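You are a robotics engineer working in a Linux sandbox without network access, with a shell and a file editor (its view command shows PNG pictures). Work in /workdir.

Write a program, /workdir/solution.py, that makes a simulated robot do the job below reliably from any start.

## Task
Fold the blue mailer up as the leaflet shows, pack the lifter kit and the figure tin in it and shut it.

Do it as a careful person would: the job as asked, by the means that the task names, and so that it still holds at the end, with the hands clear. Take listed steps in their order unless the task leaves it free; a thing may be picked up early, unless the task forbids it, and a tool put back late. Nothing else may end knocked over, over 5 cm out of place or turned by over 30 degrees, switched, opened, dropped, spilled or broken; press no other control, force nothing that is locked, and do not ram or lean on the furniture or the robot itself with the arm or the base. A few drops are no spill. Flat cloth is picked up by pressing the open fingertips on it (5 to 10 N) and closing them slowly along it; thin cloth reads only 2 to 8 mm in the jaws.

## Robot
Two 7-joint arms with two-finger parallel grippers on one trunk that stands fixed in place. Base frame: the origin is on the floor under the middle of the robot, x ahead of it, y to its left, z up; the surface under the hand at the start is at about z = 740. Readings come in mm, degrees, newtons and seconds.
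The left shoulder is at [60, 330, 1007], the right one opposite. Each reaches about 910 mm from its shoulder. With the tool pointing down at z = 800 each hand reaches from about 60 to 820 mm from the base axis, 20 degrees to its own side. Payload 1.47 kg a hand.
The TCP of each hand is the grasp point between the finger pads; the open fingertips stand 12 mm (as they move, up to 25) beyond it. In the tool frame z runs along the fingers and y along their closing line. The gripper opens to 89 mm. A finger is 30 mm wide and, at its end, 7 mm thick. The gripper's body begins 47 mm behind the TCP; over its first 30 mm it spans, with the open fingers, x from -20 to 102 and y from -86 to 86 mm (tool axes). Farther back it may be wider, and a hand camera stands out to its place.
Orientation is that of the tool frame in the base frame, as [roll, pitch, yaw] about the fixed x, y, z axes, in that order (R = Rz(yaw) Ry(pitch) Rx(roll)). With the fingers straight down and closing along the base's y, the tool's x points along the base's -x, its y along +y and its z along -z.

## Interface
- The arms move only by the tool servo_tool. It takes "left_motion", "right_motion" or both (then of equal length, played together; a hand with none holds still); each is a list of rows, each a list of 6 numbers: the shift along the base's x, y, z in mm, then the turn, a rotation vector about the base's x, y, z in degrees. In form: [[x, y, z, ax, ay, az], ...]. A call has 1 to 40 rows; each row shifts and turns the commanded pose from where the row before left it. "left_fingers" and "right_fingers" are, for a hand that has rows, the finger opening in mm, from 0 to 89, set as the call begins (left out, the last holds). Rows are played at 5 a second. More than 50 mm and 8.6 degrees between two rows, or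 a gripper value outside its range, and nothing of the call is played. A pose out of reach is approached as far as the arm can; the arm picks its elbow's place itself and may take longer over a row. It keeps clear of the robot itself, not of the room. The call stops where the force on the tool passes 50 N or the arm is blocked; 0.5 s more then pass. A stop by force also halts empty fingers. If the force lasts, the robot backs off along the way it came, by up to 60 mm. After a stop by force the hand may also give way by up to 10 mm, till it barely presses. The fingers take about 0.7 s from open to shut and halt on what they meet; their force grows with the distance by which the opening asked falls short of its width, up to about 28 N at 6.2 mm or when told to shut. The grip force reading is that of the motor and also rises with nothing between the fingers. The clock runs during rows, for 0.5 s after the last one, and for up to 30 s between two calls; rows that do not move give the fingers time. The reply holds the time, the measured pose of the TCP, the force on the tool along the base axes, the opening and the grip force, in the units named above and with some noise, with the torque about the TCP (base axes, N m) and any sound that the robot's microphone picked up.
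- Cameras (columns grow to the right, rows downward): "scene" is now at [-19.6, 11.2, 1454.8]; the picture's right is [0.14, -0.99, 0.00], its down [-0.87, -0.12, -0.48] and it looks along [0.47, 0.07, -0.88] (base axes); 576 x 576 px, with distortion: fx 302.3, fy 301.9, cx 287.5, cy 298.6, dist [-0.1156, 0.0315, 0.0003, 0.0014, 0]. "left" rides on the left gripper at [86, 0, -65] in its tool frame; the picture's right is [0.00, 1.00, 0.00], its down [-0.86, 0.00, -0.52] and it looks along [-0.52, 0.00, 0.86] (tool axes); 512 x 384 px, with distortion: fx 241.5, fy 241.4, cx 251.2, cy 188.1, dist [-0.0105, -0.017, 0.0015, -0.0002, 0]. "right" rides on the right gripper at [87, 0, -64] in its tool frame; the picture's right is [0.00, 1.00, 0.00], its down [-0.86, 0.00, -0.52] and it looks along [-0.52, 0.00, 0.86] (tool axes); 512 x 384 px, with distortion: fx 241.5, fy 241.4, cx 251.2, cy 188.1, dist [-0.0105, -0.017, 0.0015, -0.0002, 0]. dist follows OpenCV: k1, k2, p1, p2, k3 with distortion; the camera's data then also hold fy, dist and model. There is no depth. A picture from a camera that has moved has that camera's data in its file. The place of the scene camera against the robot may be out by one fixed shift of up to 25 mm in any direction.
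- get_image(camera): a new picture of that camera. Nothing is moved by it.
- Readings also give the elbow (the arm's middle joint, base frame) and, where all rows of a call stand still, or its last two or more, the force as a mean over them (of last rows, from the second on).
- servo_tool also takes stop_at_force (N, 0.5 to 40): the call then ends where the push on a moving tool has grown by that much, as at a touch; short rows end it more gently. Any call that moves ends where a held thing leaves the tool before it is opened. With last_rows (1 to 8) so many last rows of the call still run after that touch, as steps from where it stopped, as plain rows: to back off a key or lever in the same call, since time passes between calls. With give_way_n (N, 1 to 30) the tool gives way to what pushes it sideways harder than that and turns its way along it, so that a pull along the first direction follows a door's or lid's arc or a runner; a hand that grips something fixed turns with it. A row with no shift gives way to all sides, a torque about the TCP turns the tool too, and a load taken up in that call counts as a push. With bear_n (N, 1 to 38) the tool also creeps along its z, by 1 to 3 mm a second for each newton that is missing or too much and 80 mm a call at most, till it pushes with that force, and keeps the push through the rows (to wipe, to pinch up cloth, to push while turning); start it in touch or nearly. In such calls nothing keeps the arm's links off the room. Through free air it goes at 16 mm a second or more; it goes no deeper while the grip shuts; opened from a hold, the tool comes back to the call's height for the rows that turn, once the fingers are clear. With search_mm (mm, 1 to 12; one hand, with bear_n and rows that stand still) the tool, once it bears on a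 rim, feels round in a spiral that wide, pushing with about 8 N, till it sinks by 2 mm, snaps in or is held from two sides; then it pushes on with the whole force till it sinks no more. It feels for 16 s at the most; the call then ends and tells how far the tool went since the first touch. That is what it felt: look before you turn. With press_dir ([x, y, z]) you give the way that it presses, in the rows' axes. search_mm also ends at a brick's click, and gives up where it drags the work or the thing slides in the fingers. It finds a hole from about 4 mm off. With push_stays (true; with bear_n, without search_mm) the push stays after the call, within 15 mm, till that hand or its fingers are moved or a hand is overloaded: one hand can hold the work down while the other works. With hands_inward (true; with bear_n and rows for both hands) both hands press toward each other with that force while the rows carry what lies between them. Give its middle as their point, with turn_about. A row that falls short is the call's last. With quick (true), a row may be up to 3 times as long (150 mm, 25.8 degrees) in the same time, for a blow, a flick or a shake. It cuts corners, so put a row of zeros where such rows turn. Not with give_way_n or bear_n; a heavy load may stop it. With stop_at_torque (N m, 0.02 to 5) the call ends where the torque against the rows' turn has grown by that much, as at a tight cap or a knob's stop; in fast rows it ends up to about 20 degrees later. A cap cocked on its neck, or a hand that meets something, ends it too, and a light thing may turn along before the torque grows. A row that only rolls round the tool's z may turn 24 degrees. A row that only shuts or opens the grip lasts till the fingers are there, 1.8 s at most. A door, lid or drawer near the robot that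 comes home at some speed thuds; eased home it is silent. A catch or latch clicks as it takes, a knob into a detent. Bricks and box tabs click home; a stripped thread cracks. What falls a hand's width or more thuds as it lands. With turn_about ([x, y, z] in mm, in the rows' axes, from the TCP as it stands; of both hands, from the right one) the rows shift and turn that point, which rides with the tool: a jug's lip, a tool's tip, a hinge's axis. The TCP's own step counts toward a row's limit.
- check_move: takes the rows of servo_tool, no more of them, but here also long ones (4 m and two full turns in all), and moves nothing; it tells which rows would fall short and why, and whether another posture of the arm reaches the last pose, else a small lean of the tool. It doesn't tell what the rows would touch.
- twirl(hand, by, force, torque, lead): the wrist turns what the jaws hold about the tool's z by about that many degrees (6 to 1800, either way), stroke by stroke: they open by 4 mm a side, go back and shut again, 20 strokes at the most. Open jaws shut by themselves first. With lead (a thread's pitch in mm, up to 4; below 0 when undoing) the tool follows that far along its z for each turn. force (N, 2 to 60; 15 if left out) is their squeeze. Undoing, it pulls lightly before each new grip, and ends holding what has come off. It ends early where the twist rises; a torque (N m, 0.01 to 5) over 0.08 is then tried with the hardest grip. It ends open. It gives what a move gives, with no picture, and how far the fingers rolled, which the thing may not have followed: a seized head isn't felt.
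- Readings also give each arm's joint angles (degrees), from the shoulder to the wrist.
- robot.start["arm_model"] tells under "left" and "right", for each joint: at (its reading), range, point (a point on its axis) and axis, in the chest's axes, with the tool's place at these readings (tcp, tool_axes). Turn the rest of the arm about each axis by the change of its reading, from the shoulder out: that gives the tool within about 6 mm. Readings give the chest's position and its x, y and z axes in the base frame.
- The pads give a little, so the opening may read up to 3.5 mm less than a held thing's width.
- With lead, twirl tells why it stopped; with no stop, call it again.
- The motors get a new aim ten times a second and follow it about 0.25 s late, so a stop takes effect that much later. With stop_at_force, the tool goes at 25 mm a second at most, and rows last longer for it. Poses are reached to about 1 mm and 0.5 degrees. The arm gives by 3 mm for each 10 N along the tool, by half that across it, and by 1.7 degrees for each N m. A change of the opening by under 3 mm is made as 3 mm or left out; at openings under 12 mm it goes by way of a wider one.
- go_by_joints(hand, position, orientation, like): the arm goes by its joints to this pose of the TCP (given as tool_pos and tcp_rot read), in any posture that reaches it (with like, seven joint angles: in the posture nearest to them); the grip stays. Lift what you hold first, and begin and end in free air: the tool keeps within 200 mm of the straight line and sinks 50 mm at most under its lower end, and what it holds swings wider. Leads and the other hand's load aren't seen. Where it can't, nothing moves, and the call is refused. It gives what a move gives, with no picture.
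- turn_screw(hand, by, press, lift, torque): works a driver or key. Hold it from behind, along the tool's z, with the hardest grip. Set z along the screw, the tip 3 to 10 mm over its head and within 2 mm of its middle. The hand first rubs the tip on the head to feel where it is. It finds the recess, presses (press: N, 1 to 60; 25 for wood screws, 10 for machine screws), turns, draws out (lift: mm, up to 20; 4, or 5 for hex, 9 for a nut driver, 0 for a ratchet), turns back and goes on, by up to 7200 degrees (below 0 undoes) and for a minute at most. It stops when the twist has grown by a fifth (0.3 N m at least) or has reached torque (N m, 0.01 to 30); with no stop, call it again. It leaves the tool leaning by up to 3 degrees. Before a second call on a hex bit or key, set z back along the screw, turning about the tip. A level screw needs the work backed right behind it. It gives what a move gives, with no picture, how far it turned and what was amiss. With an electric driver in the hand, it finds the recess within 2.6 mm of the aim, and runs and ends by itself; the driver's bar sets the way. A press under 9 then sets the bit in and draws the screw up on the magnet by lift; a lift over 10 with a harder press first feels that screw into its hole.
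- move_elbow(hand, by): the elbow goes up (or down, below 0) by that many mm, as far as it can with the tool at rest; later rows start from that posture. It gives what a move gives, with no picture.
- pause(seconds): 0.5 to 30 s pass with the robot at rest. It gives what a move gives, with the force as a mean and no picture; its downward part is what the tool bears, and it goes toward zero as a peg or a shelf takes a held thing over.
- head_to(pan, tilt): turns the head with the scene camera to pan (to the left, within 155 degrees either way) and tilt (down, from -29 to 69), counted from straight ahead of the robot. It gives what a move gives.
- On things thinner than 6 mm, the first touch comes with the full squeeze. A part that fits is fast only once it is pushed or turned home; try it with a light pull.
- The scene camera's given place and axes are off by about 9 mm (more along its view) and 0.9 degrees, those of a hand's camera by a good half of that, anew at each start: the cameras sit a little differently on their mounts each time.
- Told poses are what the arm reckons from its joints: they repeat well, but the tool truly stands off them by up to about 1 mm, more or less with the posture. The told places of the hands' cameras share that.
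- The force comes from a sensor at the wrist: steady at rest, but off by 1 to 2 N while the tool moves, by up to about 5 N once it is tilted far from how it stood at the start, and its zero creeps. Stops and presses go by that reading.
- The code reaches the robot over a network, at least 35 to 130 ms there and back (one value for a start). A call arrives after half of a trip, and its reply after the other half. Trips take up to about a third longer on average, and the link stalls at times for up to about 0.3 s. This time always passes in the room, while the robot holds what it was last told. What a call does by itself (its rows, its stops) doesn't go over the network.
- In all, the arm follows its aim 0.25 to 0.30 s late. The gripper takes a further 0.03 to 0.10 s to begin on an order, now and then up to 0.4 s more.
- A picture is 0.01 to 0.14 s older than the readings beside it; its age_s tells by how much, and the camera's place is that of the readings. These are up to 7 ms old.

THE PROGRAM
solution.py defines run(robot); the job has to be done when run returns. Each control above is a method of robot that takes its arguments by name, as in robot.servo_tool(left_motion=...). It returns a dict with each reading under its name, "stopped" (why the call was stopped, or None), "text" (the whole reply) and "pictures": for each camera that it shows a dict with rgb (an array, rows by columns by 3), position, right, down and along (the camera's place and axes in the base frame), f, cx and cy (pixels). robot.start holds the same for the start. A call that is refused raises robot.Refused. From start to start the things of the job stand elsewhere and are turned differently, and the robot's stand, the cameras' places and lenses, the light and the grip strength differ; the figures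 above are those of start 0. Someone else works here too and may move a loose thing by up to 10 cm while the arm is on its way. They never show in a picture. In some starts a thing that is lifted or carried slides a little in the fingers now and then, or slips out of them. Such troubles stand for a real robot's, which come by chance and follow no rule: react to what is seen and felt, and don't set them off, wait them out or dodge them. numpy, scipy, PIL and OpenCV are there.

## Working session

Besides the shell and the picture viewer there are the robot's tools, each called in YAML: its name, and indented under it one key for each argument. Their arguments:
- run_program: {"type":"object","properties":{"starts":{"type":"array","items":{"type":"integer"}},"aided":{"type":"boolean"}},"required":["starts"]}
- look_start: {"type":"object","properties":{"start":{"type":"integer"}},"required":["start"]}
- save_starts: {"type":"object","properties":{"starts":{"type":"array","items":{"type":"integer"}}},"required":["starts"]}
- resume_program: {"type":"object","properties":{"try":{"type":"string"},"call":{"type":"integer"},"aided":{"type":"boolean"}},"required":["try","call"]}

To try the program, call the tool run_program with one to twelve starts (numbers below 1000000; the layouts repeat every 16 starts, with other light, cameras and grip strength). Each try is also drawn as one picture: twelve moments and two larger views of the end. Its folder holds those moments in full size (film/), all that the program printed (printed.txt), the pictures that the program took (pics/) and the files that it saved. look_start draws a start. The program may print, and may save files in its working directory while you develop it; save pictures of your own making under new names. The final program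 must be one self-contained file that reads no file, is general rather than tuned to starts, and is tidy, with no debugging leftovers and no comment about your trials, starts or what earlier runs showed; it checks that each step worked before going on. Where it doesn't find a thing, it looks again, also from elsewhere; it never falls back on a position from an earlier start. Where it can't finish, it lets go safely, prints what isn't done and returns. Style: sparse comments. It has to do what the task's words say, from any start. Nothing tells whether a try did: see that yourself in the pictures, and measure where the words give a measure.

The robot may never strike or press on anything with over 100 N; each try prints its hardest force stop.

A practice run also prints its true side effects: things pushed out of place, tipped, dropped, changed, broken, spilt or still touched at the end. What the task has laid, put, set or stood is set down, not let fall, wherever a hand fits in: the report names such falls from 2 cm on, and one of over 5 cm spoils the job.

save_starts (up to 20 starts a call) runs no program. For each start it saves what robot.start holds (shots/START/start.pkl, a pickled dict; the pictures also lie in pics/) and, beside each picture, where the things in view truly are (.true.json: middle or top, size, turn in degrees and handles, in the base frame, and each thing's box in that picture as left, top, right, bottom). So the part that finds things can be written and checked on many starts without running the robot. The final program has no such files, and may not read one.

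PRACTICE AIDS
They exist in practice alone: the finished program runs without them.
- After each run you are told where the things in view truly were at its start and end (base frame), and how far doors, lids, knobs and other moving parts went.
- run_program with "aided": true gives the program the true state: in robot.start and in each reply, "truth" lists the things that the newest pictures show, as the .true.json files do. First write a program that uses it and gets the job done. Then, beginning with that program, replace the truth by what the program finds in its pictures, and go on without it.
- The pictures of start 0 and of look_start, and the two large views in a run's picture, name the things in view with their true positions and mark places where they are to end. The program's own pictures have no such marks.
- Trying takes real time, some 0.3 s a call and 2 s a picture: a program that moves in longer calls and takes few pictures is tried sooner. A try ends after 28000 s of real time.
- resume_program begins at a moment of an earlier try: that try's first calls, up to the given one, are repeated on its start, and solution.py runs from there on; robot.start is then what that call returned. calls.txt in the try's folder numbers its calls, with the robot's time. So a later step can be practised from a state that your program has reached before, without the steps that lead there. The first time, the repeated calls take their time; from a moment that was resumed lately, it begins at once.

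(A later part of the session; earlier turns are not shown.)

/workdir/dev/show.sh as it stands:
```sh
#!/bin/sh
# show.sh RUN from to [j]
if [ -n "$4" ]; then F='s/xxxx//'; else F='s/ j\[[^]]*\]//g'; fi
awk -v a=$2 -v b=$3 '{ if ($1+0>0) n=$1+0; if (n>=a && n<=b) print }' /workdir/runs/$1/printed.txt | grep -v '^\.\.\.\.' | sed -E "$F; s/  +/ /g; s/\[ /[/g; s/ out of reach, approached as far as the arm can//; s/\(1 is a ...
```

```bash
cd /workdir; sed -n 1,330p src/d_steps.py
```

```text
def park_pose(side):
    """In the base frame, clear of the scene camera's view."""
    return vec(400, 390 * side, TABLE + 320), pointing(-side * V - U / 2, 15 * side)


def rest_pose(side, middle):
    """In the base frame, with the mailer in the hand camera's view."""
    return vec(np.clip(middle[0] - 20, 345, 430), middle[1] + 200 * side, TABLE + 260), pointing(-side * V, 55 * side)


def survey_poses(side, middle):
    """In the base frame, three views of the flat mailer from different sides."""
    for camera, sideways, back in (-U - side * V / 3, 10, 0), (U - side * V / 2, 10, -15), (-side * V, 31, 0):
        rotation = pointing(camera, side * sideways, back)
        position = middle + vec(20, 0, 0) - rotation @ (vec(86, 0, -65) + 300 * vec(-0.52, 0, 0.86))
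        stretch = (position - WRIST * rotation[:, 2] - SHOULDER * (1, side, 1)) * (1, 1, 0)
        yield position - stretch * max(0, 1 - 540 / np.linalg.norm(stretch)), rotation


def slanted(side, lean=45):
    """Fingers down and inward. The tool is rolled, or the wrist's limit would force the elbow far out."""
    return pointing(turn(Z, 1.15 * lean * side) @ -U, lean * side)


def ready_pose(side):
    return vec(-24, 220 * side, 190), pointing(-U, 49 * side)


def front_grip(angle, sink=0):
    """Holds the front wall, folded to an angle."""
    pivot = vec(-DEPTH, 0, SKIN - sink)
    return swing((pivot + vec(0, -30 - LEAN / 3, 59.4), pointing(V, -LEAN)), pivot, V, angle - 90)


def floor_grip(floor):
    """Holds the front wall while the floor is raised about the back crease."""
    pose = front_grip(np.interp(floor, [45, 80, 96], [90, 80, 72]))
    return shifted(pose, 2 * DEPTH * (1 - cos(floor)), 0, 2 * DEPTH * sin(floor))


def wall_grip(side, lean, front=90, v=40):
    """Holds the upright front wall from one side, out of the other hand's way."""
    pose = vec(-DEPTH, v * side, 60), pointing(-side * V, lean * side)
    return swing(pose, vec(-DEPTH, 0, SKIN), V, front - 90)


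def tuck_grip(side, back=90, lid=0, tuck=0):
    pose = vec(DEPTH, 35 * side, 216), pointing(-side * V, 30 * side)
    pose = swing(pose, vec(DEPTH, 0, RIM + LID), V, -tuck)
    pose = swing(pose, vec(DEPTH, 0, RIM), V, -lid)
    return swing(pose, vec(DEPTH, 0, SKIN), V, 90 - back)


def flap_push(side, root, toward, angle, radius, gap=0):
    """A shut finger against a flap that swings on an upright crease, from sideways to `toward` u."""
    along = vec(toward * sin(angle), side * cos(angle), 0)
    normal = vec(-toward * cos(angle), side * sin(angle), 0)
    rotation = ready_pose(side)[1]
    offset = SKIN + np.abs(normal @ rotation) @ (15, 4.6, 0) + gap
    return tip(root + radius * along + offset * normal, rotation)


def lid_point(lid, back_from_tuck, gap=0):
    """A point on the lid's outer face."""
    along, normal = vec(-sin(lid), 0, cos(lid)), vec(cos(lid), 0, sin(lid))
    return vec(DEPTH, -15, RIM) + (LID - back_from_tuck) * along + (SKIN + gap) * normal


def lid_push(lid, back_from_tuck, opening, tilt=0, gap=0):
    """The rear finger of the open jaws on the lid."""
    rotation = turn(V, -tilt) @ pointing(V)
    return tip(lid_point(lid, back_from_tuck, gap), rotation, opening, np.sign(rotation[0, 1]))


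def lid_wedge(lid, tuck):
    """One fingertip on the lid and one on the tuck flap: the pose and the opening."""
    along, normal = vec(-sin(lid + tuck), 0, cos(lid + tuck)), vec(cos(lid + tuck), 0, sin(lid + tuck))
    span = lid_point(lid, 38) - (lid_point(lid, 0, -SKIN) + 30 * along + SKIN * normal)
    opening = np.linalg.norm(span)
    return lid_push(lid, 38, opening, np.degrees(np.arctan2(span[2], span[0]))), opening


class Job:
    def __init__(self, robot):
        self.robot, self.arms, self.eyes = robot, Arms(robot), Eyes(robot)
        self.angles = self.eyes.angles
        self.attempt, self.holder, self.laden = 0, None, False

    def look(self, *hinges):
        if not self.eyes.track(hinges):
            raise Failed("the mailer is not to be seen")
        self.arms.origin, self.arms.axes = self.eyes.frame()

    def confirm(self, *hinges):
        before = self.eyes.place
        self.look(*hinges)
        require(np.abs(self.eyes.place - before).max() < 12, "the mailer has moved")

    def park(self, *sides):
        for side in sides:
            self.arms.swing_to(side, self.arms.local(park_pose(side)), 35)

    def rest(self, ways):
        """Takes hands by the given ways to where their cameras see the mailer."""
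        arms = self.arms
        arms.play({side: way or [arms.pose(side)] for side, way in ways.items()}, slack=np.inf)
        for side in ways:
            arms.swing_to(side, arms.local(rest_pose(side, arms.origin)), 35 if side == LEFT else 60)
        arms.travel({side: [arms.pose(side)] for side in ways}, dict.fromkeys(ways, 89))

    def feel_for(self, side, point, rotation):
        self.arms.fly(side, [tip(point + 30 * Z, rotation), tip(point + 11 * Z, rotation)], 0)
        require(self.arms.touch(side, 16), "the card is not under the finger")

    def pin(self, side, point, rotation, force):
        self.feel_for(side, point, rotation)
        self.arms.bear(side, force)
        self.confirm("back")

    def pinch(self, side, where, opening, *hinges):
        arms = self.arms
        arms.fly(side, [shifted(backed(where(), 70), 0, 0, 20), backed(where(), 55)], opening)
        self.confirm(*hinges)
        arms.move(side, [backed(where(), 45), where()])
        arms.grip(side, 0)
        require(arms.holds_card(side), "the card is not in the jaws")

    def let_go(self, side, opening):
        self.arms.grip(side, opening)
        self.holder = None if side == self.holder else self.holder
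        away = backed(self.arms.pose(side), 70)
        self.rest({side: [away, (vec(min(away[0][0], 50), 170 * side, 270), away[1])]})

    def retreat(self):
        """Sets down what the hand carries, lets go of everything and draws both hands back."""
        arms = self.arms
        arms.settle(*HAND)
        if self.laden and arms.opening(RIGHT) > 30:
            arms.touch(RIGHT, 100, 3)
        self.laden = False
        for side in RIGHT, LEFT:
            if np.linalg.norm(arms.aim[side][0] - rest_pose(side, arms.origin)[0]) > 20:
                arms.draw_in_elbow(side)
                self.let_go(side, min(arms.opening(side) + 20, 89))

    def take_stock(self):
        loose = [name for name in self.angles if name not in self.eyes.fixed]
        if not self.eyes.track(loose):
            self.park(LEFT, RIGHT)
            self.look(*loose)
        self.gather()

    def gather(self):
        self.arms.origin, self.arms.axes = self.eyes.frame()
        self.rest({LEFT: [], RIGHT: []})
        self.look()

    def survey(self):
        arms = self.arms
        arms.travel({side: [arms.local(park_pose(side))] for side in HAND}, dict.fromkeys(HAND, 89))
        self.park(LEFT, RIGHT)
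        for _ in range(3):
            self.eyes.find_blank()
            for side in HAND:
                for pose in survey_poses(side, self.eyes.frame()[0]):
                    arms.fly(side, [arms.local(pose)])
                    self.eyes.collect(HAND[side])
                self.park(side)
            self.eyes.collect("scene")
            if self.eyes.calibrate():
                self.eyes.map_table()
                return self.gather()
        raise Failed("the cameras do not agree on the mailer")

    def slide(self, goal, *sides):
        """Slides the mailer over the table with the hands that are on it, first away from the goods."""
        def riding(pose, place):
            axes = turn(Z, place[2])
            return arms.local((vec(*place[:2], TABLE) + axes @ pose[0], axes @ pose[1]))

        arms = self.arms
        aside = self.eyes.place + np.r_[arms.axes[:2, 1] * 20, 0]
        places = [aside] + [aside + (goal - aside) * k for k in sweep(0, 1, 0.1)]
        arms.play({side: [riding(arms.pose(side), place) for place in places] for side in sides}, step=15)
        self.eyes.place = goal

    def draw_blank(self, goal):
        """Draws the flat card along under a fingertip of each hand. It follows them only in part."""
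        arms, spots = self.arms, {LEFT: vec(135, 20, 0), RIGHT: vec(-40, -20, 0)}
        for side, spot in spots.items():
            arms.swing_to(side, (spot + (0, 30 * side, 130), pointing(-side * V, 15 * side)), 35)
        self.confirm()
        for side, spot in spots.items():
            self.feel_for(side, spot, pointing(-side * V, 15 * side))
        arms.play({side: [shifted(arms.pose(side), 0, 0, -3)] for side in HAND}, step=1.5)
        self.slide(goal, LEFT, RIGHT)
        arms.travel({side: [shifted(arms.pose(side), 0, 0, up) for up in (15, 110)] for side in HAND})
        self.gather()

    def front_edge(self):
        """How far and how steeply the front edge stands from the back crease."""
        floor, wall = self.angles["floor"], self.angles["floor"] + self.angles["front"]
        out, up = 2 * DEPTH * cos(floor) + WALL * cos(wall), 2 * DEPTH * sin(floor) + WALL * sin(wall)
        return np.hypot(out, up), np.degrees(np.arctan2(up, out))

    def pry_front_edge(self):
        """Lifts the front edge by friction on the side of a fingertip, so that it stays a little off the table."""
        arms, rotation, reach = self.arms, turn(V, 3) @ pointing(V), self.front_edge()[0]
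        above = tip((DEPTH - reach + 15, -30, 9), rotation)
        arms.fly(RIGHT, [shifted(above, 0, 0, 30), above], 0)
        require(arms.touch(RIGHT, 12), "the front wall is not under the finger")
        start = shifted(above, -26, 0, arms.position(RIGHT)[2] - above[0][2] + 1)
        arms.fly(RIGHT, [shifted(start, 26, 0, 10), shifted(start, 0, 0, 10), start])
        if not arms.touch(RIGHT, 6.5, 1.5):
            arms.nudge(RIGHT, 0, 0, start[0][2] - 4.6 - arms.position(RIGHT)[2])
        slack = arms.force(RIGHT)[0]
        arms.nudge(RIGHT, 8, 0, 0, step=2)
        for _ in range(6):
            if slack - arms.force(RIGHT)[0] > 4:
                break
            arms.nudge(RIGHT, 2, 0, 0, step=1)
        foot = arms.pose(RIGHT)
        arms.move(RIGHT, [shifted(foot, reach * (1 - cos(a)) + 1.2 * np.sqrt(a), 0, reach * sin(a))
                          for a in np.r_[0.3, 0.7, 1.2, 2:36]], step=8)
        arms.fly(RIGHT, [shifted(arms.pose(RIGHT), -12, 0, 0), shifted(arms.pose(RIGHT), -30, 0, 0)])

    def lift_front_edge(self):
        """Raises the floor about the back crease with one finger under the front edge, then grips the front wall."""
        arms, (reach, start) = self.arms, self.front_edge()
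        start = max(start, 7)

        def under(angle):
            lean = np.interp(angle, [7, 50], [14, LEAN])
            rotation = turn(V, np.interp(angle, [50, 80], [-20, -10])) @ pointing(V, -lean)
            point = DEPTH - (reach - 3) * cos(angle), -32, SKIN + reach * sin(angle)
            return tip(point, rotation, 60, -1, beyond=np.interp(angle, [7, 40, 80], [14, 11, 24]))

        arms.move(RIGHT, [shifted(under(start), -15, 0, 50), shifted(under(start), -15, 0, 0), under(start)], 60)
        arms.move(RIGHT, [under(a) for a in sweep(start, 80, 3)])
        arms.move(RIGHT, [floor_grip(80)] * 4, 0, step=8)
        require(arms.holds_card(RIGHT), "the front wall is not in the jaws")

    def raise_front_wall(self):
        """Takes the flat front wall by its faces and lowers the floor again, which leaves the wall upright."""
        arms, leaning = self.arms, pointing(U, 40, 15)
        for _ in range(3):
            goal = self.eyes.clear_place()
            if self.front_edge()[1] + self.angles["back"] < 4 and (abs(goal - self.eyes.place) > (20, 30, 12)).any():
                self.draw_blank(goal)
        arms.swing_to(LEFT, (vec(85, 30, 120), leaning), 30)
        arms.swing_to(RIGHT, (vec(-100, -50, 130), pointing(V, -10)), 40)
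        self.confirm()
        self.angles.update(floor=self.angles["floor"] + self.angles["back"], back=0)
        self.pin(LEFT, vec(92, -20, 0), leaning, 20)
        for _ in range(3):
            if self.front_edge()[1] < 4:
                self.pry_front_edge()
                self.confirm("floor", "front")
        require(self.front_edge()[1] >= 4, "the front edge does not come up")
        self.lift_front_edge()
        arms.move(RIGHT, [floor_grip(a) for a in sweep(80, 96, 4)])
        arms.wait(4)
        arms.move(RIGHT, [floor_grip(a) for a in sweep(96, 50, 4)])
        self.rest({LEFT: [shifted(arms.pose(LEFT), 0, 20, 40), (vec(85, 170, 190), pointing(U, 40))]})
        arms.move(RIGHT, [floor_grip(a) for a in sweep(50, 0, 5)])
        self.angles.update(floor=0, front=90, back=44)

    def fold_front_wall(self):
        arms = self.arms
        if self.angles["front"] < 45:
            self.raise_front_wall()
        else:
            self.pinch(RIGHT, lambda: front_grip(self.angles["front"]), 40, "front")
            arms.move(RIGHT, [front_grip(a) for a in sweep(self.angles["front"], 90, 4)])
            self.angles["front"] = 90
        self.look("back")
        self.slide(self.eyes.clear_place(), RIGHT)
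        self.confirm("back")
        over = 147 + 2 * self.attempt
        arms.move(RIGHT, [front_grip(a, np.interp(a, [138, 147], [0, 4]))
                          for a in np.r_[sweep(90, 138, 4), sweep(138, over, 2)]])
        arms.wait(4 + 3 * self.attempt)
        arms.move(RIGHT, [front_grip(a) for a in sweep(over, 87, 6)])
        self.let_go(RIGHT, 40)
        self.angles["front"] = 86
        self.look("floor", "front", "back")
        require(self.angles["front"] > 74, "the front wall does not stay up")

    def fold_back_wall(self):
        arms, leaning = self.arms, pointing(-U, -40)

        def behind(angle, radius=200):
            point = (DEPTH + radius * cos(angle) + SKIN * sin(angle), -20,
                     SKIN + radius * sin(angle) - SKIN * cos(angle))
            return tip(point, pointing(-U, 20, np.interp(radius, [60, 200], [15, 0])), across=15)

        def beyond(height=None):
            now = self.angles["back"] + 0.7 * self.angles["lid"]
            end = DEPTH + (WALL + LID + TUCK) * cos(now) + 12
            return tip((end, -20, height or 205 * sin(max(now - 15, 10))), pointing(-U, 20), across=15)

        self.angles.update(floor=0, back=self.angles["back"] + self.angles["floor"])
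        inward = [behind(a, r) for a, r in zip(np.linspace(132, 140, 8), np.linspace(200, 55, 8))]
        arms.travel({RIGHT: [(vec(-10, -170, 110), leaning)],
                     LEFT: [(vec(120, 150, 260), pointing(-U - V, 30)), beyond(230)]}, {LEFT: 0, RIGHT: 0})
        self.pin(RIGHT, vec(0, -138, 0), leaning, 18)
        start = max(self.angles["back"] + 0.7 * self.angles["lid"] - 15, 10)
        arms.move(LEFT, [beyond()] + [behind(a, np.interp(a, [15, 40], [205, 200])) for a in sweep(start, 132, 4)]
                  + inward + [behind(a, 55) for a in sweep(140, 149 + 2 * self.attempt, 3)])
        arms.wait(4 + 3 * self.attempt)
        arms.move(LEFT, inward[::-1] + [behind(a) for a in sweep(132, 75, 8)])
        self.rest({LEFT: [(vec(140, 60, 290), pointing(-U, 20)), (vec(100, 220, 290), pointing(-U - V, 30))],
                   RIGHT: [shifted(arms.pose(RIGHT), 0, -10, 40), ready_pose(RIGHT)]})
        self.angles["back"] = 80
        self.look("front", "back")
        require(self.angles["back"] > 70, "the back wall does not stay up")
        self.angles["floor"] = 0
        self.eyes.fixed.add("floor")

    def fold_flap(self, side, root, toward, radii, over):
        def pushing(angle, gap=0):
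            radius = np.interp(angle, [0, 50, 90, 137], radii)
            return flap_push(side, root, toward, angle, radius, gap)

        arms, start = self.arms, pushing(0, 14)
        arms.swing_to(side, ready_pose(side), *((20, 120) if side == LEFT else (55, -120)))
        arms.fly(side, [shifted(start, 0, 70 * side, 50), shifted(start, 0, 40 * side, 0)], 0)
        arms.move(side, [start])
        arms.move(side, [pushing(a) for a in np.r_[0, sweep(0, over + 4 * self.attempt, 6)]], step=8)
        arms.wait(3 + 2 * self.attempt)
```

```bash
cd /workdir; sed -n 330,625p src/d_steps.py
```

```text
        arms.wait(3 + 2 * self.attempt)
        arms.fly(side, [pushing(a) for a in sweep(over, 84, 12)]
                 + [shifted(pushing(84), 0, 60 * side, 35), ready_pose(side)])

    def fold_ears(self, side):
        ears, lean = (("ear", side, 1), ("ear", side, -1)), 45 if side == LEFT else 60
        if side == LEFT:
            self.park(RIGHT)
            for name in GOODS:
                self.eyes.find_good(name, ["scene"])
            self.rest({RIGHT: []})
        self.pinch(-side, lambda: wall_grip(-side, lean, self.angles["front"]), 55, "front")
        self.arms.move(-side, [wall_grip(-side, lean)], step=4)
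        self.angles["front"] = 90
        self.look("back")
        if side == LEFT:
            self.slide(self.eyes.clear_place(), RIGHT)
            self.confirm("back")
        for ear, radii, over in zip(ears, ([40, 38, 32, 43], [36, 30, 32, 43]), (163, 154)):
            if self.angles[ear] < 76:
                self.fold_flap(side, vec(ear[2] * DEPTH, side * 85, 15), -ear[2], radii, over)
                self.angles[ear] = 85
        self.rest({side: []})
        self.let_go(-side, 50)
        self.look("front", "back", *ears)
        require(min(self.angles[ear] for ear in ears) >= 76, f"the {HAND[side]} ears do not stay in")

    def hold_tuck(self, side):
        def now(share=1):
            back, lid, tuck = (self.angles[name] for name in ("back", "lid", "tuck"))
            return tuck_grip(side, 90 + share * (back - 90), share * lid, share * tuck)

        if self.holder == side:
            return
        if self.holder:
            self.let_go(self.holder, 70)
            self.look("lid")
        self.pinch(side, now, 70)
        self.holder = side
        self.arms.move(side, [now(share) for share in sweep(1, 0, 0.2)])
        self.angles.update(back=90, lid=0, tuck=0)
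        self.look()

    def roll_side(self, side):
        """Raises a side wall and rolls its inner wall over the ears; the other hand holds the tuck flap."""
        arms, leaning, upright = self.arms, slanted(side), pointing(-U)
        strips = [(name, side) for name in ("outer", "top", "inner")]

        def at(v, z, rotation, opening=0, finger=0):
            return tip((-24, side * v, z), rotation, opening, finger)

        def raising(angle, opening=0):
            radius = np.interp(angle, [5, 45], [125, 113])
            return at(WIDTH + radius * cos(angle) + 5 * sin(angle),
                      SKIN + radius * sin(angle) - 5 * cos(angle) * min(1, angle / 45), leaning, opening, -side)

        def rolling(angle):
            radius, gap = np.interp(angle, [90, 180], [50, 42]), np.interp(angle, [90, 180], [SKIN, 3])
            rotation = slanted(side, np.interp(angle, [90, 170], [45, 0]))
            return at(WIDTH + radius * cos(angle) + gap * sin(angle),
                      RIM + radius * sin(angle) - gap * cos(angle), rotation, 50, -side)

        self.hold_tuck(-side)
        held, steep = arms.pose(-side), slanted(side, 30)
        pivot, roll = (WIDTH, 7.5) if ("outer", -side) in self.eyes.fixed else (220, 5.2)
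        arms.swing_to(side, (ready_pose(side)[0], leaning), 25 if side == LEFT else 50)
        arms.fly(side, [at(236, 60, steep)], 0)
        arms.play({side: [at(236, 13, steep)], -side: [swing(held, vec(0, -side * pivot, 0), U, side * roll)]}, step=15)
        arms.move(side, [at(226, 13, slanted(side, 42)), at(212, 13, leaning)], step=15)
        arms.move(-side, [shifted(held, 0, 0, -2)], step=5)
        arms.move(side, [raising(a) for a in sweep(6, 75, 4)])
        arms.move(side, [raising(75, w) for w in (17, 34, 50)] + [raising(a, 50) for a in sweep(75, 84, 3)], 50)
        arms.move(side, [rolling(a) for a in sweep(80, 180, 4)])
        arms.clicked = False
        arms.move(side, [at(v, z, upright, 50) for v, z in ((71, 40), (75, 30), (85, 20), (85, 10))], step=4)
        for attempt in range(3):
            if attempt:
                arms.move(side, [at(85, 80, upright, 50)] * 3 + [at(85, 10, upright, 50)], 50, step=10)
            for v, width in ((83, 28), (83, 16), (85, 0)):
                arms.move(side, [at(v, 10, upright, 50)] * 4, width)
            require(7.5 < arms.opening(side) < 12, f"the {HAND[side]} wall is not between the jaws")
            arms.grip(side, 40)
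            arms.fly(side, [at(85, 80, upright, 40)])
            arms.grip(side, 0)
            arms.move(side, [shifted(at(85, 71, upright), 8 * attempt, 0, 0)])
            arms.nudge(side, 0, 0, -11 - attempt, step=1.5)
            arms.fly(side, [at(85, 85, upright)])
            if arms.clicked:
                break
        self.rest({side: [at(85, 110, upright), (vec(-24, 230 * side, 200), upright)]})
        arms.move(-side, [held])
        locked = strips + [("ear", side, 1), ("ear", side, -1)]
        self.angles.update(dict.fromkeys(locked + ["front", "back"], 90))
        self.look(strips[0])
        require(arms.clicked and self.angles[strips[0]] > 80, f"the {HAND[side]} wall does not click home")
        locked += ["front", "back"] * (("outer", -side) in self.eyes.fixed)
        self.angles.update(dict.fromkeys(locked, 90))
        self.eyes.fixed.update(locked)

    def fold_wing(self, side):
        wing = "wing", side
        self.hold_tuck(-side)
        self.fold_flap(side, vec(DEPTH, side * 77, 122), -1, [42, 36, 36, 43], 159)
        self.rest({side: []})
        self.angles[wing] = 89
        self.look(wing)
        require(self.angles[wing] > 81, f"the {HAND[side]} wing does not stay in")

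    def lay_lid_back(self):
        """Bends the tuck flap in and the lid back, so that a hand fits into the box."""
        def bend(*stages):
            legs = [np.linspace(start, end, 2 + int(np.abs(np.subtract(start, end)).max() / 4))
                    for start, end in zip(stages, stages[1:])]
            arms.move(RIGHT, [tuck_grip(RIGHT, 90, *angles) for angles in np.vstack(legs)])

        arms = self.arms
        self.pinch(LEFT, lambda: wall_grip(LEFT, 15, v=25), 30)
        if self.holder != RIGHT:
            self.pinch(RIGHT, lambda: tuck_grip(RIGHT, 90, self.angles["lid"], self.angles["tuck"]), 50, "lid", "tuck")
        bend((self.angles["lid"], self.angles["tuck"]), (-85, 85), (-103, 135))
        arms.wait(4 + 3 * self.attempt)
        bend((-103, 135), (-47, 72))
        self.let_go(RIGHT, 50)
        self.let_go(LEFT, 25)
        self.angles.update(lid=-49, tuck=73)
        self.look("lid", "tuck")
        require(self.angles["lid"] < -36 and self.angles["tuck"] > 58, "the lid does not stay back")

    def where_is(self, name):
        """The middle of the thing's underside and the way to hold it."""
        foot, heading = self.eyes.goods[name]
        return self.arms.local((foot, pointing(vec(cos(heading), sin(heading), 0))))

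    def seek(self, name):
        self.park(RIGHT)
        for pan, tilt in (12, 60), (-25, 55), (-50, 55):
            self.robot.head_to(pan=pan, tilt=tilt)
            if self.eyes.find_good(name, ["scene", "right", "left"]):
                break
        else:
            self.eyes.goods[name] = None
        self.robot.head_to(pan=12, tilt=60)
        require(self.eyes.goods[name], f"the {name} is not to be seen")

    def sight(self, name, hover):
        """Measures the thing from above, or else from somewhat aside."""
        foot, rotation = self.where_is(name)
        for aside in (0, 0, 0), (45, 0, -40), (-45, 0, -40), (0, 50, -40):
            self.arms.fly(RIGHT, [tip(foot + hover * Z + rotation @ aside, rotation)], GOODS[name][1] + 16)
            if self.eyes.find_good(name, ["right"]):
                return np.linalg.norm((self.where_is(name)[0] - foot)[:2])
        raise Failed(f"the {name} is not where it was")

    def pick(self, name):
        """Feels for what the thing lies on and grips its upper half; returns how high above its foot."""
        arms, (_, width, height) = self.arms, GOODS[name]
        if self.attempt or not self.eyes.goods[name]:
            self.seek(name)
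        self.sight(name, 170)
        require(any(self.sight(name, 65) < 5 for _ in range(3)), f"the {name} does not lie still")
        foot, rotation = self.where_is(name)
        above = tip(foot + (height + 6) * Z, rotation, width + 16)
        arms.move(RIGHT, [shifted(above, 0, 0, 25), above])
        require(arms.touch(RIGHT, height + 22, 3), f"there is nothing under the {name}")
        level = foot[2] + height + 6 + arms.position(RIGHT)[2] - above[0][2]
        require(level < foot[2] + height - 7, f"the fingers do not fit round the {name}")
        lift = max(height - 10 - 2 * self.attempt, 2)
        arms.move(RIGHT, [tip((*foot[:2], level + lift), rotation, width)])
        require(abs(arms.grip(RIGHT, width - 5) - width) < 3.5, f"the {name} is not in the jaws")
        return lift

    def put_in(self, name, floor, lift):
        arms, width, square = self.arms, GOODS[name][1], pointing(V)
        (u, v, _), rotation = arms.pose(RIGHT)
        way = [((u, v, 36), rotation), ((-30, min(v, -185), 36), square), ((-30, -175, 36), square),
               ((-30, -160, 80), square), ((-30, -10, 80), square), ((0, 0, 76), square), ((0, 0, floor + 18), square)]
        self.laden = True
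        arms.move(RIGHT, [tip(point + lift * Z, turned, width) for point, turned in way], step=30)
        require(abs(arms.opening(RIGHT) - width) < 3.5, f"the {name} has slipped out")
        arms.move(RIGHT, [tip((0, 0, max(18, floor + lift - 2)), square, width)], step=2, stop_at_force=3)
        arms.grip(RIGHT, width + 5)
        self.laden = False
        arms.move(RIGHT, [tip((0, 0, 80), square, width)], step=20)
        self.rest({RIGHT: [tip((-30, -10, 110), square), (vec(-30, -10, 200), square)]})

    def lies_in_box(self, name, floor):
        if not self.eyes.find_good(name, ["right", "left", "scene"], floor):
            return False
        foot, rotation = self.where_is(name)
        span = np.abs(rotation[:2, :2]) @ GOODS[name][:2] / 2
        return (np.abs(foot[:2] - (5, 0)) + span < (48, 76)).all() and foot[2] < floor + 12

    def pack(self, name, floor):
        if self.attempt and self.lies_in_box(name, floor):
            return
        self.put_in(name, floor, self.pick(name))
        self.look()
        require(self.lies_in_box(name, floor), f"the {name} is not in the box")

    def hold_corner(self):
        """Presses on the left wall, with its outer edge nested between the fingertips."""
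        arms, rotation = self.arms, pointing(U, 60)

        def at(v, z):
            return tip((0, v, z), rotation, 10, np.sign(rotation[2, 1]))

        arms.fly(LEFT, [at(200, 180), at(150, 110), at(100, RIM + 4)], 10)
        arms.move(LEFT, [at(82.7, RIM + 4)], step=4)
        require(arms.touch(LEFT, 7), "the left wall is not under the finger")
        arms.bear(LEFT, 15)
        arms.wait(1)
        self.confirm("lid", "tuck")

    def bring_lid_over(self):
        def behind(lid, gap=0):
            point = lid_point(lid, 15) if lid > 0 else lid_point(lid, 0, -SKIN) + vec(2 + gap, 0, -15)
            return tip(point, pointing(-U, -25), across=15)

        arms, lid = self.arms, min(self.angles["lid"], 0)
        start = behind(lid, 14)
        arms.fly(RIGHT, [(vec(40, -150, 260), pointing(V - U)), (vec(*start[0][:2], 250), start[1]), start], 0)
        arms.move(RIGHT, [behind(a) for a in sweep(lid - 3, 76, 4)])
        arms.wait(3 + 2 * self.attempt)
        self.rest({RIGHT: [behind(a) for a in sweep(76, 15, 8)] + [shifted(behind(15), 0, 0, 70)]})
        self.angles["lid"] = 31
        self.look("lid", "tuck")
        require(self.angles["lid"] > 18, "the lid does not come over")

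    def tuck_in(self):
        """Bends the tuck flap under between two fingertips and presses the lid down; returns its height."""
        arms, lid = self.arms, min(self.angles["lid"], 40)
        start = lid_push(lid, 22, 80, gap=9)
        arms.fly(RIGHT, [shifted(start, 0, -60, 80), shifted(start, 0, 0, 50), start], 80)
        arms.move(RIGHT, [lid_push(lid + (48 - lid) * k, 22 + 16 * k, 80, -14 * k) for k in sweep(0, 1, 0.15)])
        for tuck in (68, 85, 102, 118):
            pose, opening = lid_wedge(48, tuck)
            arms.move(RIGHT, [pose] * 2, opening)
        arms.move(RIGHT, [lid_wedge(a, 118)[0] for a in sweep(48, 68, 2)])
        pose, opening = lid_wedge(69, 100)
        arms.move(RIGHT, [pose] * 2, opening)
        arms.move(RIGHT, [lid_push(71, 38, 60)] * 2, 60)
        down = arms.move(RIGHT, [lid_push(a, 38, 60, -5) for a in sweep(71, 90, 2)], stop_at_force=10)
        arms.nudge(RIGHT, 0, 0, 28)
        if down or arms.position(RIGHT)[2] < 125:
            arms.fly(RIGHT, [tip((-38, 0, RIM + 22), pointing(V))] * 3 + [tip((-38, 0, RIM + 12), pointing(V))], 0)
            arms.touch(RIGHT, 16, 6)
            arms.wait(2)
        return arms.position(RIGHT)[2] - 24.5

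    def shut(self):
        arms = self.arms
        self.hold_corner()
        if self.angles["lid"] <= 18:
            self.bring_lid_over()
        height = self.tuck_in()
        self.rest({RIGHT: [shifted(arms.pose(RIGHT), 0, 0, 60), (vec(-30, -150, 220), pointing(V))]})
        self.rest({LEFT: [shifted(arms.pose(LEFT), 0, 15, 20), shifted(arms.pose(LEFT), 0, 90, 100)]})
        self.angles.update(lid=91, tuck=89)
        self.look("lid")
        require(height < RIM + 3 and self.angles["lid"] > 80, "the lid is not shut")

    def insist(self, step, *arguments):
        """Runs a step; after trouble it lets go, measures the mailer anew and tries again."""
        for self.attempt in range(4):
            try:
                if self.attempt:
                    self.retreat()
                    self.take_stock()
                return step(*arguments)
            except (Failed, self.robot.Refused) as trouble:
                print("Trouble:", trouble)
        self.retreat()
        raise Failed("it has not worked in four attempts")

    def work(self):
        steps = [("front wall", self.fold_front_wall), ("back wall", self.fold_back_wall),
                 ("left ears", self.fold_ears, LEFT), ("right ears", self.fold_ears, RIGHT),
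                 ("left wall", self.roll_side, LEFT), ("right wall", self.roll_side, RIGHT),
                 ("right wing", self.fold_wing, RIGHT), ("left wing", self.fold_wing, LEFT),
                 ("tuck flap", self.lay_lid_back), ("packing the kit", self.pack, "lifter kit", 3),
                 ("packing the tin", self.pack, "figure tin", 22), ("shutting the lid", self.shut)]
        try:
            self.survey()
            while steps:
                self.insist(*steps[0][1:])
                steps.pop(0)
        except (Failed, self.robot.Refused) as trouble:
            print(f"Not done ({trouble}):", ", ".join(step[0] for step in steps))


def run(robot):
    Job(robot).work()
```

```bash
cd /workdir; grep -E '!!|Trouble|Not done' runs/066*/printed.txt | sed -E 's/ j\[[^]]*\]//g; s/  +/ /g' | cut -c1-330; echo; W=260 dev/show.sh 066_start292 20 50
```

```text
runs/066_start289/printed.txt:122 fold_back_wall:958 l[248.1 -13.1 181.5] e[222.2 0.2 131.9] F[-0.3 0.2 0.4] w0.0 !!left hand out of reach, approached as far as the arm can: row 3 (row 3: joint 3, 7 at its end (1 is at the shoulder); short by 37.0 mm and 1.0 degrees)
runs/066_start289/printed.txt:Trouble: a pose is out of the arm's reach
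runs/066_start289/printed.txt:129 rest:756<retreat:794 l[212. 35.9 247.5] e[ 162. -134.1 -22.5] F[-0.2 0.1 0.4] w20.0 !!left hand out of reach, approached as far as the arm can: row 4 (row 4: joint 3, 7 at its end (1 is at the shoulder); short by 31.0 mm and 0.0 degrees)
runs/066_start292/printed.txt:38 slide:834<fold_front_wall:921 l[135.6 31.6 30.5] e[-99.4 -74.2 3.1] F[ 0.1 -0. -0.6] w0.0 r[-40. -19.6 30.6] e[-99. -75.6 3.1] F[0. 0.9 0.1] w0.0 !!stopped in row 3 (right hand): the force on the tool passed its limit at 50 N (the readings are from after the
runs/066_start292/printed.txt:Trouble: stopped in row 3 (right hand): the force on the tool passed its limit at 50 N (the readings are from after the stop); the commanded pose is now the measured one
runs/066_start298/printed.txt:Trouble: the figure tin is not in the jaws
runs/066_start302/printed.txt:!!Refused go_by_joints it found no way there; nothing moved

20 SPOT lifter kit scene (([379.4, -353. , 749.9]), 171) err (([0.4, -2. , 0.4]), (2.4))
20 SPOT figure tin scene (([403.7, -255.6, 749.4]), 163) err (([1.7, -1.6, -0.1]), (1.0))
21 rest:756<survey:822 l[112.6 311.2 320.2] e[0.3 -0.5 -0.3] F[-0.1 -0.1 -0.7] w88.8 r[71.6 -467.1 320.1] e[0.1 0.1 0. ] F[0. 0.1 -0.2] w88.8 
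22 rest:758<survey:822 go_by_joints left [-142 50 124 150 17 68 -100] [-73.0, 490.0, 1219.9] 
23 rest:758<survey:822 go_by_joints right [-107 69 118 160 -10 39 -61] [28.9, -595.9, 1135.9] 
24 rest:759<survey:822 l[51. 197.5 260.2] e[0.1 0.1 0.1] F[0.2 -0.4 -0.9] w88.8 r[30.7 -202.1 259.8] e[-0.1 0.1 0.1] F[-0.3 -0.1 -0.4] w88.8 
27 LOOK gather:806<survey:822 [304.3 72.8 3. ] err [1.3 -0.2 0. ] q [716 11] 0s
PLACE [304.3 72.8 3. ] -> [400. 160. 2.]
28 draw_blank:841<fold_front_wall:921 go_by_joints left [-73 32 96 140 -30 40 -42] [154.9, 461.2, 1257.0] 
29 draw_blank:841<fold_front_wall:921 go_by_joints right [-60 24 113 149 -24 31 -20] [150.9, -389.8, 1283.9] 
32 LOOK confirm:746<fold_front_wall:921 [304.5 73.9 2.9] err [1.5 0.9 -0.1] q [407 32] 0s
33 feel_for:762<fold_front_wall:921 l[135. 27. 34.6] e[0. 0.7 0.1] F[0.2 -0. -0.6] w0.0 
34 feel_for:763<fold_front_wall:921 l[134.8 26.8 30.4] e[-0.2 -0.2 11.8] F[0.1 -0.6 -0.1] w0.0 touch
35 feel_for:762<fold_front_wall:921 r[-40.7 -25.4 34. ] e[-0.7 0.9 -0.5] F[-0.5 -0.2 -0.3] w0.0 
36 feel_for:763<fold_front_wall:921 r[-40.3 -25.8 30.5] e[0.4 -0.4 12.5] F[-0.1 0. 0.2] w0.0 touch
37 draw_blank:845<fold_front_wall:921 l[134.8 26.7 30. ] e[-0. -0.1 2.6] F[-2.3 1.3 7. ] w0.0 r[-40.3 -25.7 30.1] e[0. 0.1 2.6] F[-1.8 -3. 8.8] w0.0 
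38 slide:834<fold_front_wall:921 l[135.6 31.6 30.5] e[-99.4 -74.2 3.1] F[0.1 -0. -0.6] w0.0 r[-40. -19.6 30.6] e[-99. -75.6 3.1] F[0. 0.9 0.1] w0.0 !!stopped in row 3 (right hand): the force on the tool passed its limit at 50 N (the readings are from after the
Trouble: stopped in row 3 (right hand): the force on the tool passed its limit at 50 N (the readings are from after the stop); the commanded pose is now the measured one
39 let_go:779<retreat:794 r[-40.4 -19.3 31.3] e[-0.4 0.3 0.7] F[-1.4 0.3 2.5] w20.1 
40 rest:756<retreat:794 r[-40.1 -170. 269.6] e[-0.2 -0. -0.4] F[0. 0.2 0.2] w20.1 
41 rest:758<retreat:794 go_by_joints right [-106 69 118 160 -10 39 -61] [28.9, -596.8, 1136.0] 
42 rest:759<retreat:794 r[30. -201.7 260.1] e[-0.3 0.2 -0. ] F[-0.3 0.2 -0.6] w88.8 
43 let_go:779<retreat:794 l[136.2 31.4 30.9] e[0.7 -0.2 0.4] F[1.2 0.2 1.9] w19.5 
44 rest:756<retreat:794 l[49.8 169.3 269.5] e[-0.2 -0.7 -0.5] F[-0.3 -0.6 -0.8] w20.1 
45 rest:758<retreat:794 go_by_joints left [-142 50 124 150 17 69 -100] [-73.8, 490.1, 1220.0] 
46 rest:759<retreat:794 l[50.6 197.3 259.9] e[0.1 -0.1 0.1] F[-0. -0.8 -1.2] w88.8 
49 LOOK take_stock:798 [304.6 78.1 3.6] err [0.6 -0.9 -0.4] q [716 8] 4s
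50 rest:756<take_stock:801 l[52.6 192.5 259.9] e[0. 0. 0.] F[0. -0.8 -1.1] w88.8 r[27.4 -206.3 260.1] e[-0. -0. 0.] F[0. 0.2 -0.3] w88.8 
```

```bash
cd /workdir; n=$(grep -n 'Trouble' runs/066_start298/printed.txt | cut -d: -f1); sed -n "$((n-14)),$((n+32))p" runs/066_start298/printed.txt | sed -E 's/ j\[[^]]*\]//g; s/  +/ /g; s/np.float64//g; s/array//g' | cut -c1-230
```

```text
355 put_in:1162<pack:1175 r[ 0.9 -0.6 102.4] e[ 0.9 -0.6 -0. ] F[ 0. 0.4 -0.9] w56.2 
356 rest:756<pack:1175 r[-29.7 -10.3 199.6] e[ 0.3 -0.3 -0.4] F[-0.1 0.7 -1.5] w56.2 
357 rest:758<pack:1175 go_by_joints right [-74 55 107 148 -13 20 -52] [171.2, -539.1, 1188.0] 
358 rest:759<pack:1175 r[ -20.1 -199.7 260. ] e[0. 0. 0.] F[ 0. 0.8 -0.1] w88.4 
361 LOOK pack:1176 [412.3 190.5 -0. ] err [ 0.3 0.5 -0. ] q [597 31] 0s
362 SPOT lifter kit right (([412.9, 194.2, 739.1]), 90) err (([-0.1, 5.2, -3.4]), (0.2))
363 sight:1128<pack:1175 r[ 69.4 -421. 204.4] e[ 0.3 -0.5 0.6] F[ 0.1 0.4 -0.6] w59.6 
364 SPOT figure tin right (([ 481.2, -229.8, 749.3]), 4) err (([ 0.2, 1.2, -0.2]), (-0.0))
365 sight:1128<pack:1175 r[ 69.5 -420.6 98.7] e[ 0.5 -0.3 0. ] F[-0. 0.4 -0.7] w59.6 
366 SPOT figure tin right (([ 480.7, -227.9, 749.5]), 4) err (([-1.3, -7.9, 0. ]), (-2.1))
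367 pick:1142<pack:1175 r[ 67.6 -418.3 52.9] e[-0.9 0.1 -0.5] F[ 0.1 0.4 -0.7] w59.6 
368 pick:1143<pack:1175 r[ 68.1 -418.7 31.3] e[-0.4 -0.3 16.9] F[ 0.1 0.2 -0.4] w59.6 touch
369 pick:1147<pack:1175 r[ 68.5 -418.5 41.1] e[-0. -0.1 0.2] F[ 0.1 0.2 -0.4] w59.6 
370 pick:1148<pack:1175 r[ 68.4 -418.4 40.6] e[-0.1 0. -0.3] F[ 0.2 0.3 -0.5] w38.5 
Trouble: the figure tin is not in the jaws
371 let_go:779<retreat:794 r[ 68.4 -418.4 40.6] e[ 0. -0. 0.] F[-0. 0.2 -0.5] w58.5 
372 rest:756<retreat:794 r[ 50.3 -169.5 270.1] e[0.3 0.5 0.1] F[-0. 0.1 -0.5] w58.5 
373 rest:758<retreat:794 go_by_joints right [-74 55 107 148 -14 20 -52] [170.8, -538.9, 1187.9] 
374 rest:759<retreat:794 r[ -20.2 -199.8 259.9] e[0. 0. 0.1] F[-0.1 0.7 0. ] w88.4 
377 LOOK take_stock:798 [412.4 190.4 0. ] err [0.4 0.4 0. ] q [607 28] lid*=-49/-49 tuck*=74/72 winL*=90/90 winR*=92/92 1s
378 rest:756<take_stock:801 l[-21.9 200. 259.8] e[0. 0. 0.] F[-0.1 0.2 -0.2] w88.8 r[ -20.3 -199.8 259.8] e[ 0.1 -0.1 -0.1] F[-0.1 0.7 -0.1] w88.4 
379 rest:758<take_stock:801 go_by_joints left [-130 37 102 129 16 82 -113] [-6.9, 491.2, 1247.7] 
380 rest:758<take_stock:801 go_by_joints right [-74 55 107 148 -14 20 -52] [170.8, -538.9, 1187.9] 
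381 rest:759<take_stock:801 l[-20. 200.5 259.9] e[-0.2 -0.1 -0.1] F[-0.3 0. -0.4] w88.8 r[ -20.3 -199.7 259.8] e[ 0. -0. -0.1] F[-0.1 0.7 0. ] w88.4 
384 LOOK gather:806<take_stock:801 [412.4 190.3 0. ] err [0.4 0.3 0. ] q [606 29] 0s
385 SPOT figure tin right None err None
386 SPOT figure tin left (([ 484.7, -140.4, 759.2]), 8) err (([-2.3, 12.6, 9.7]), (-3.4))
387 park:751<pack:1175 go_by_joints right [-128 45 129 124 -19 85 -105] [-20.9, -500.9, 1236.9] 
389 SPOT figure tin scene (([ 488. , -151.5, 749.5]), 13) err (([ 1. , 1.5, -0. ]), (1.6))
391 sight:1128<pack:1175 r[ 75.3 -340.7 204. ] e[-0.1 1.2 0.2] F[ 0.1 0.1 -0.5] w59.6 
392 SPOT figure tin right (([ 487.6, -152. , 749.2]), 11) err (([ 0.6, 1. , -0.3]), (-0.4))
393 sight:1128<pack:1175 r[ 75.8 -343.4 98.7] e[ 0.8 -1. 0.1] F[-0.1 0.1 -0.8] w59.6 
394 SPOT figure tin right (([ 487.5, -152.4, 750.1]), 11) err (([0.5, 0.6, 0.6]), (-0.4))
395 pick:1142<pack:1175 r[ 74.6 -341.8 53.6] e[-0.3 1. -0.4] F[-0.1 0.2 -0.4] w59.6 
396 pick:1143<pack:1175 r[ 74.5 -342.1 31.2] e[-0.4 0.7 16.2] F[-0.1 0.3 -0.3] w59.6 touch
397 pick:1147<pack:1175 r[ 74.3 -343.6 38.4] e[-0.6 -0.8 -0.4] F[-0.2 0.5 -0.7] w59.6 
398 pick:1148<pack:1175 r[ 74.4 -343.4 38.8] e[-0.5 -0.6 -0. ] F[-0.2 0.4 -0.5] w44.0 
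399 put_in:1157<pack:1175 r[ 0.6 0.5 69. ] e[0.6 0.5 0.5] F[ 0. 0.2 -0.9] w44.0 
400 put_in:1159<pack:1175 r[ 0.4 0.3 51. ] e[0.4 0.3 2.5] F[ 0.1 0.5 -0.1] w44.0 touch
401 put_in:1160<pack:1175 r[ 0.4 0.3 51. ] e[0. 0. 0.] F[ 0.1 0.3 -0.5] w49.2 
402 put_in:1162<pack:1175 r[ -0.4 0.7 103.8] e[-0.4 0.7 0.3] F[-0.1 0.1 -0.4] w49.2 
403 rest:756<pack:1175 r[-30.4 -10.3 199.4] e[-0.4 -0.3 -0.6] F[ 0.2 0.4 -1.2] w49.2 
404 rest:758<pack:1175 go_by_joints right [-74 55 107 148 -14 20 -52] [170.8, -539.0, 1187.8] 
405 rest:759<pack:1175 r[ -20.1 -200. 260. ] e[ 0.3 -0.1 0.2] F[ 0. 0.7 -0.3] w88.8 
408 LOOK pack:1176 [412.4 190.5 -0. ] err [ 0.4 0.5 -0. ] q [604 33] 0s
409 SPOT figure tin right (([414.1, 196.9, 757.6]), 91) err (([ 1.1, 6.9, -3.9]), (1.0))
410 hold_corner:1186<shut:1231 l[ 0.2 123.9 76.9] e[ 0.2 -0.2 0.1] F[-0.1 0.1 -0.2] w9.2 
```

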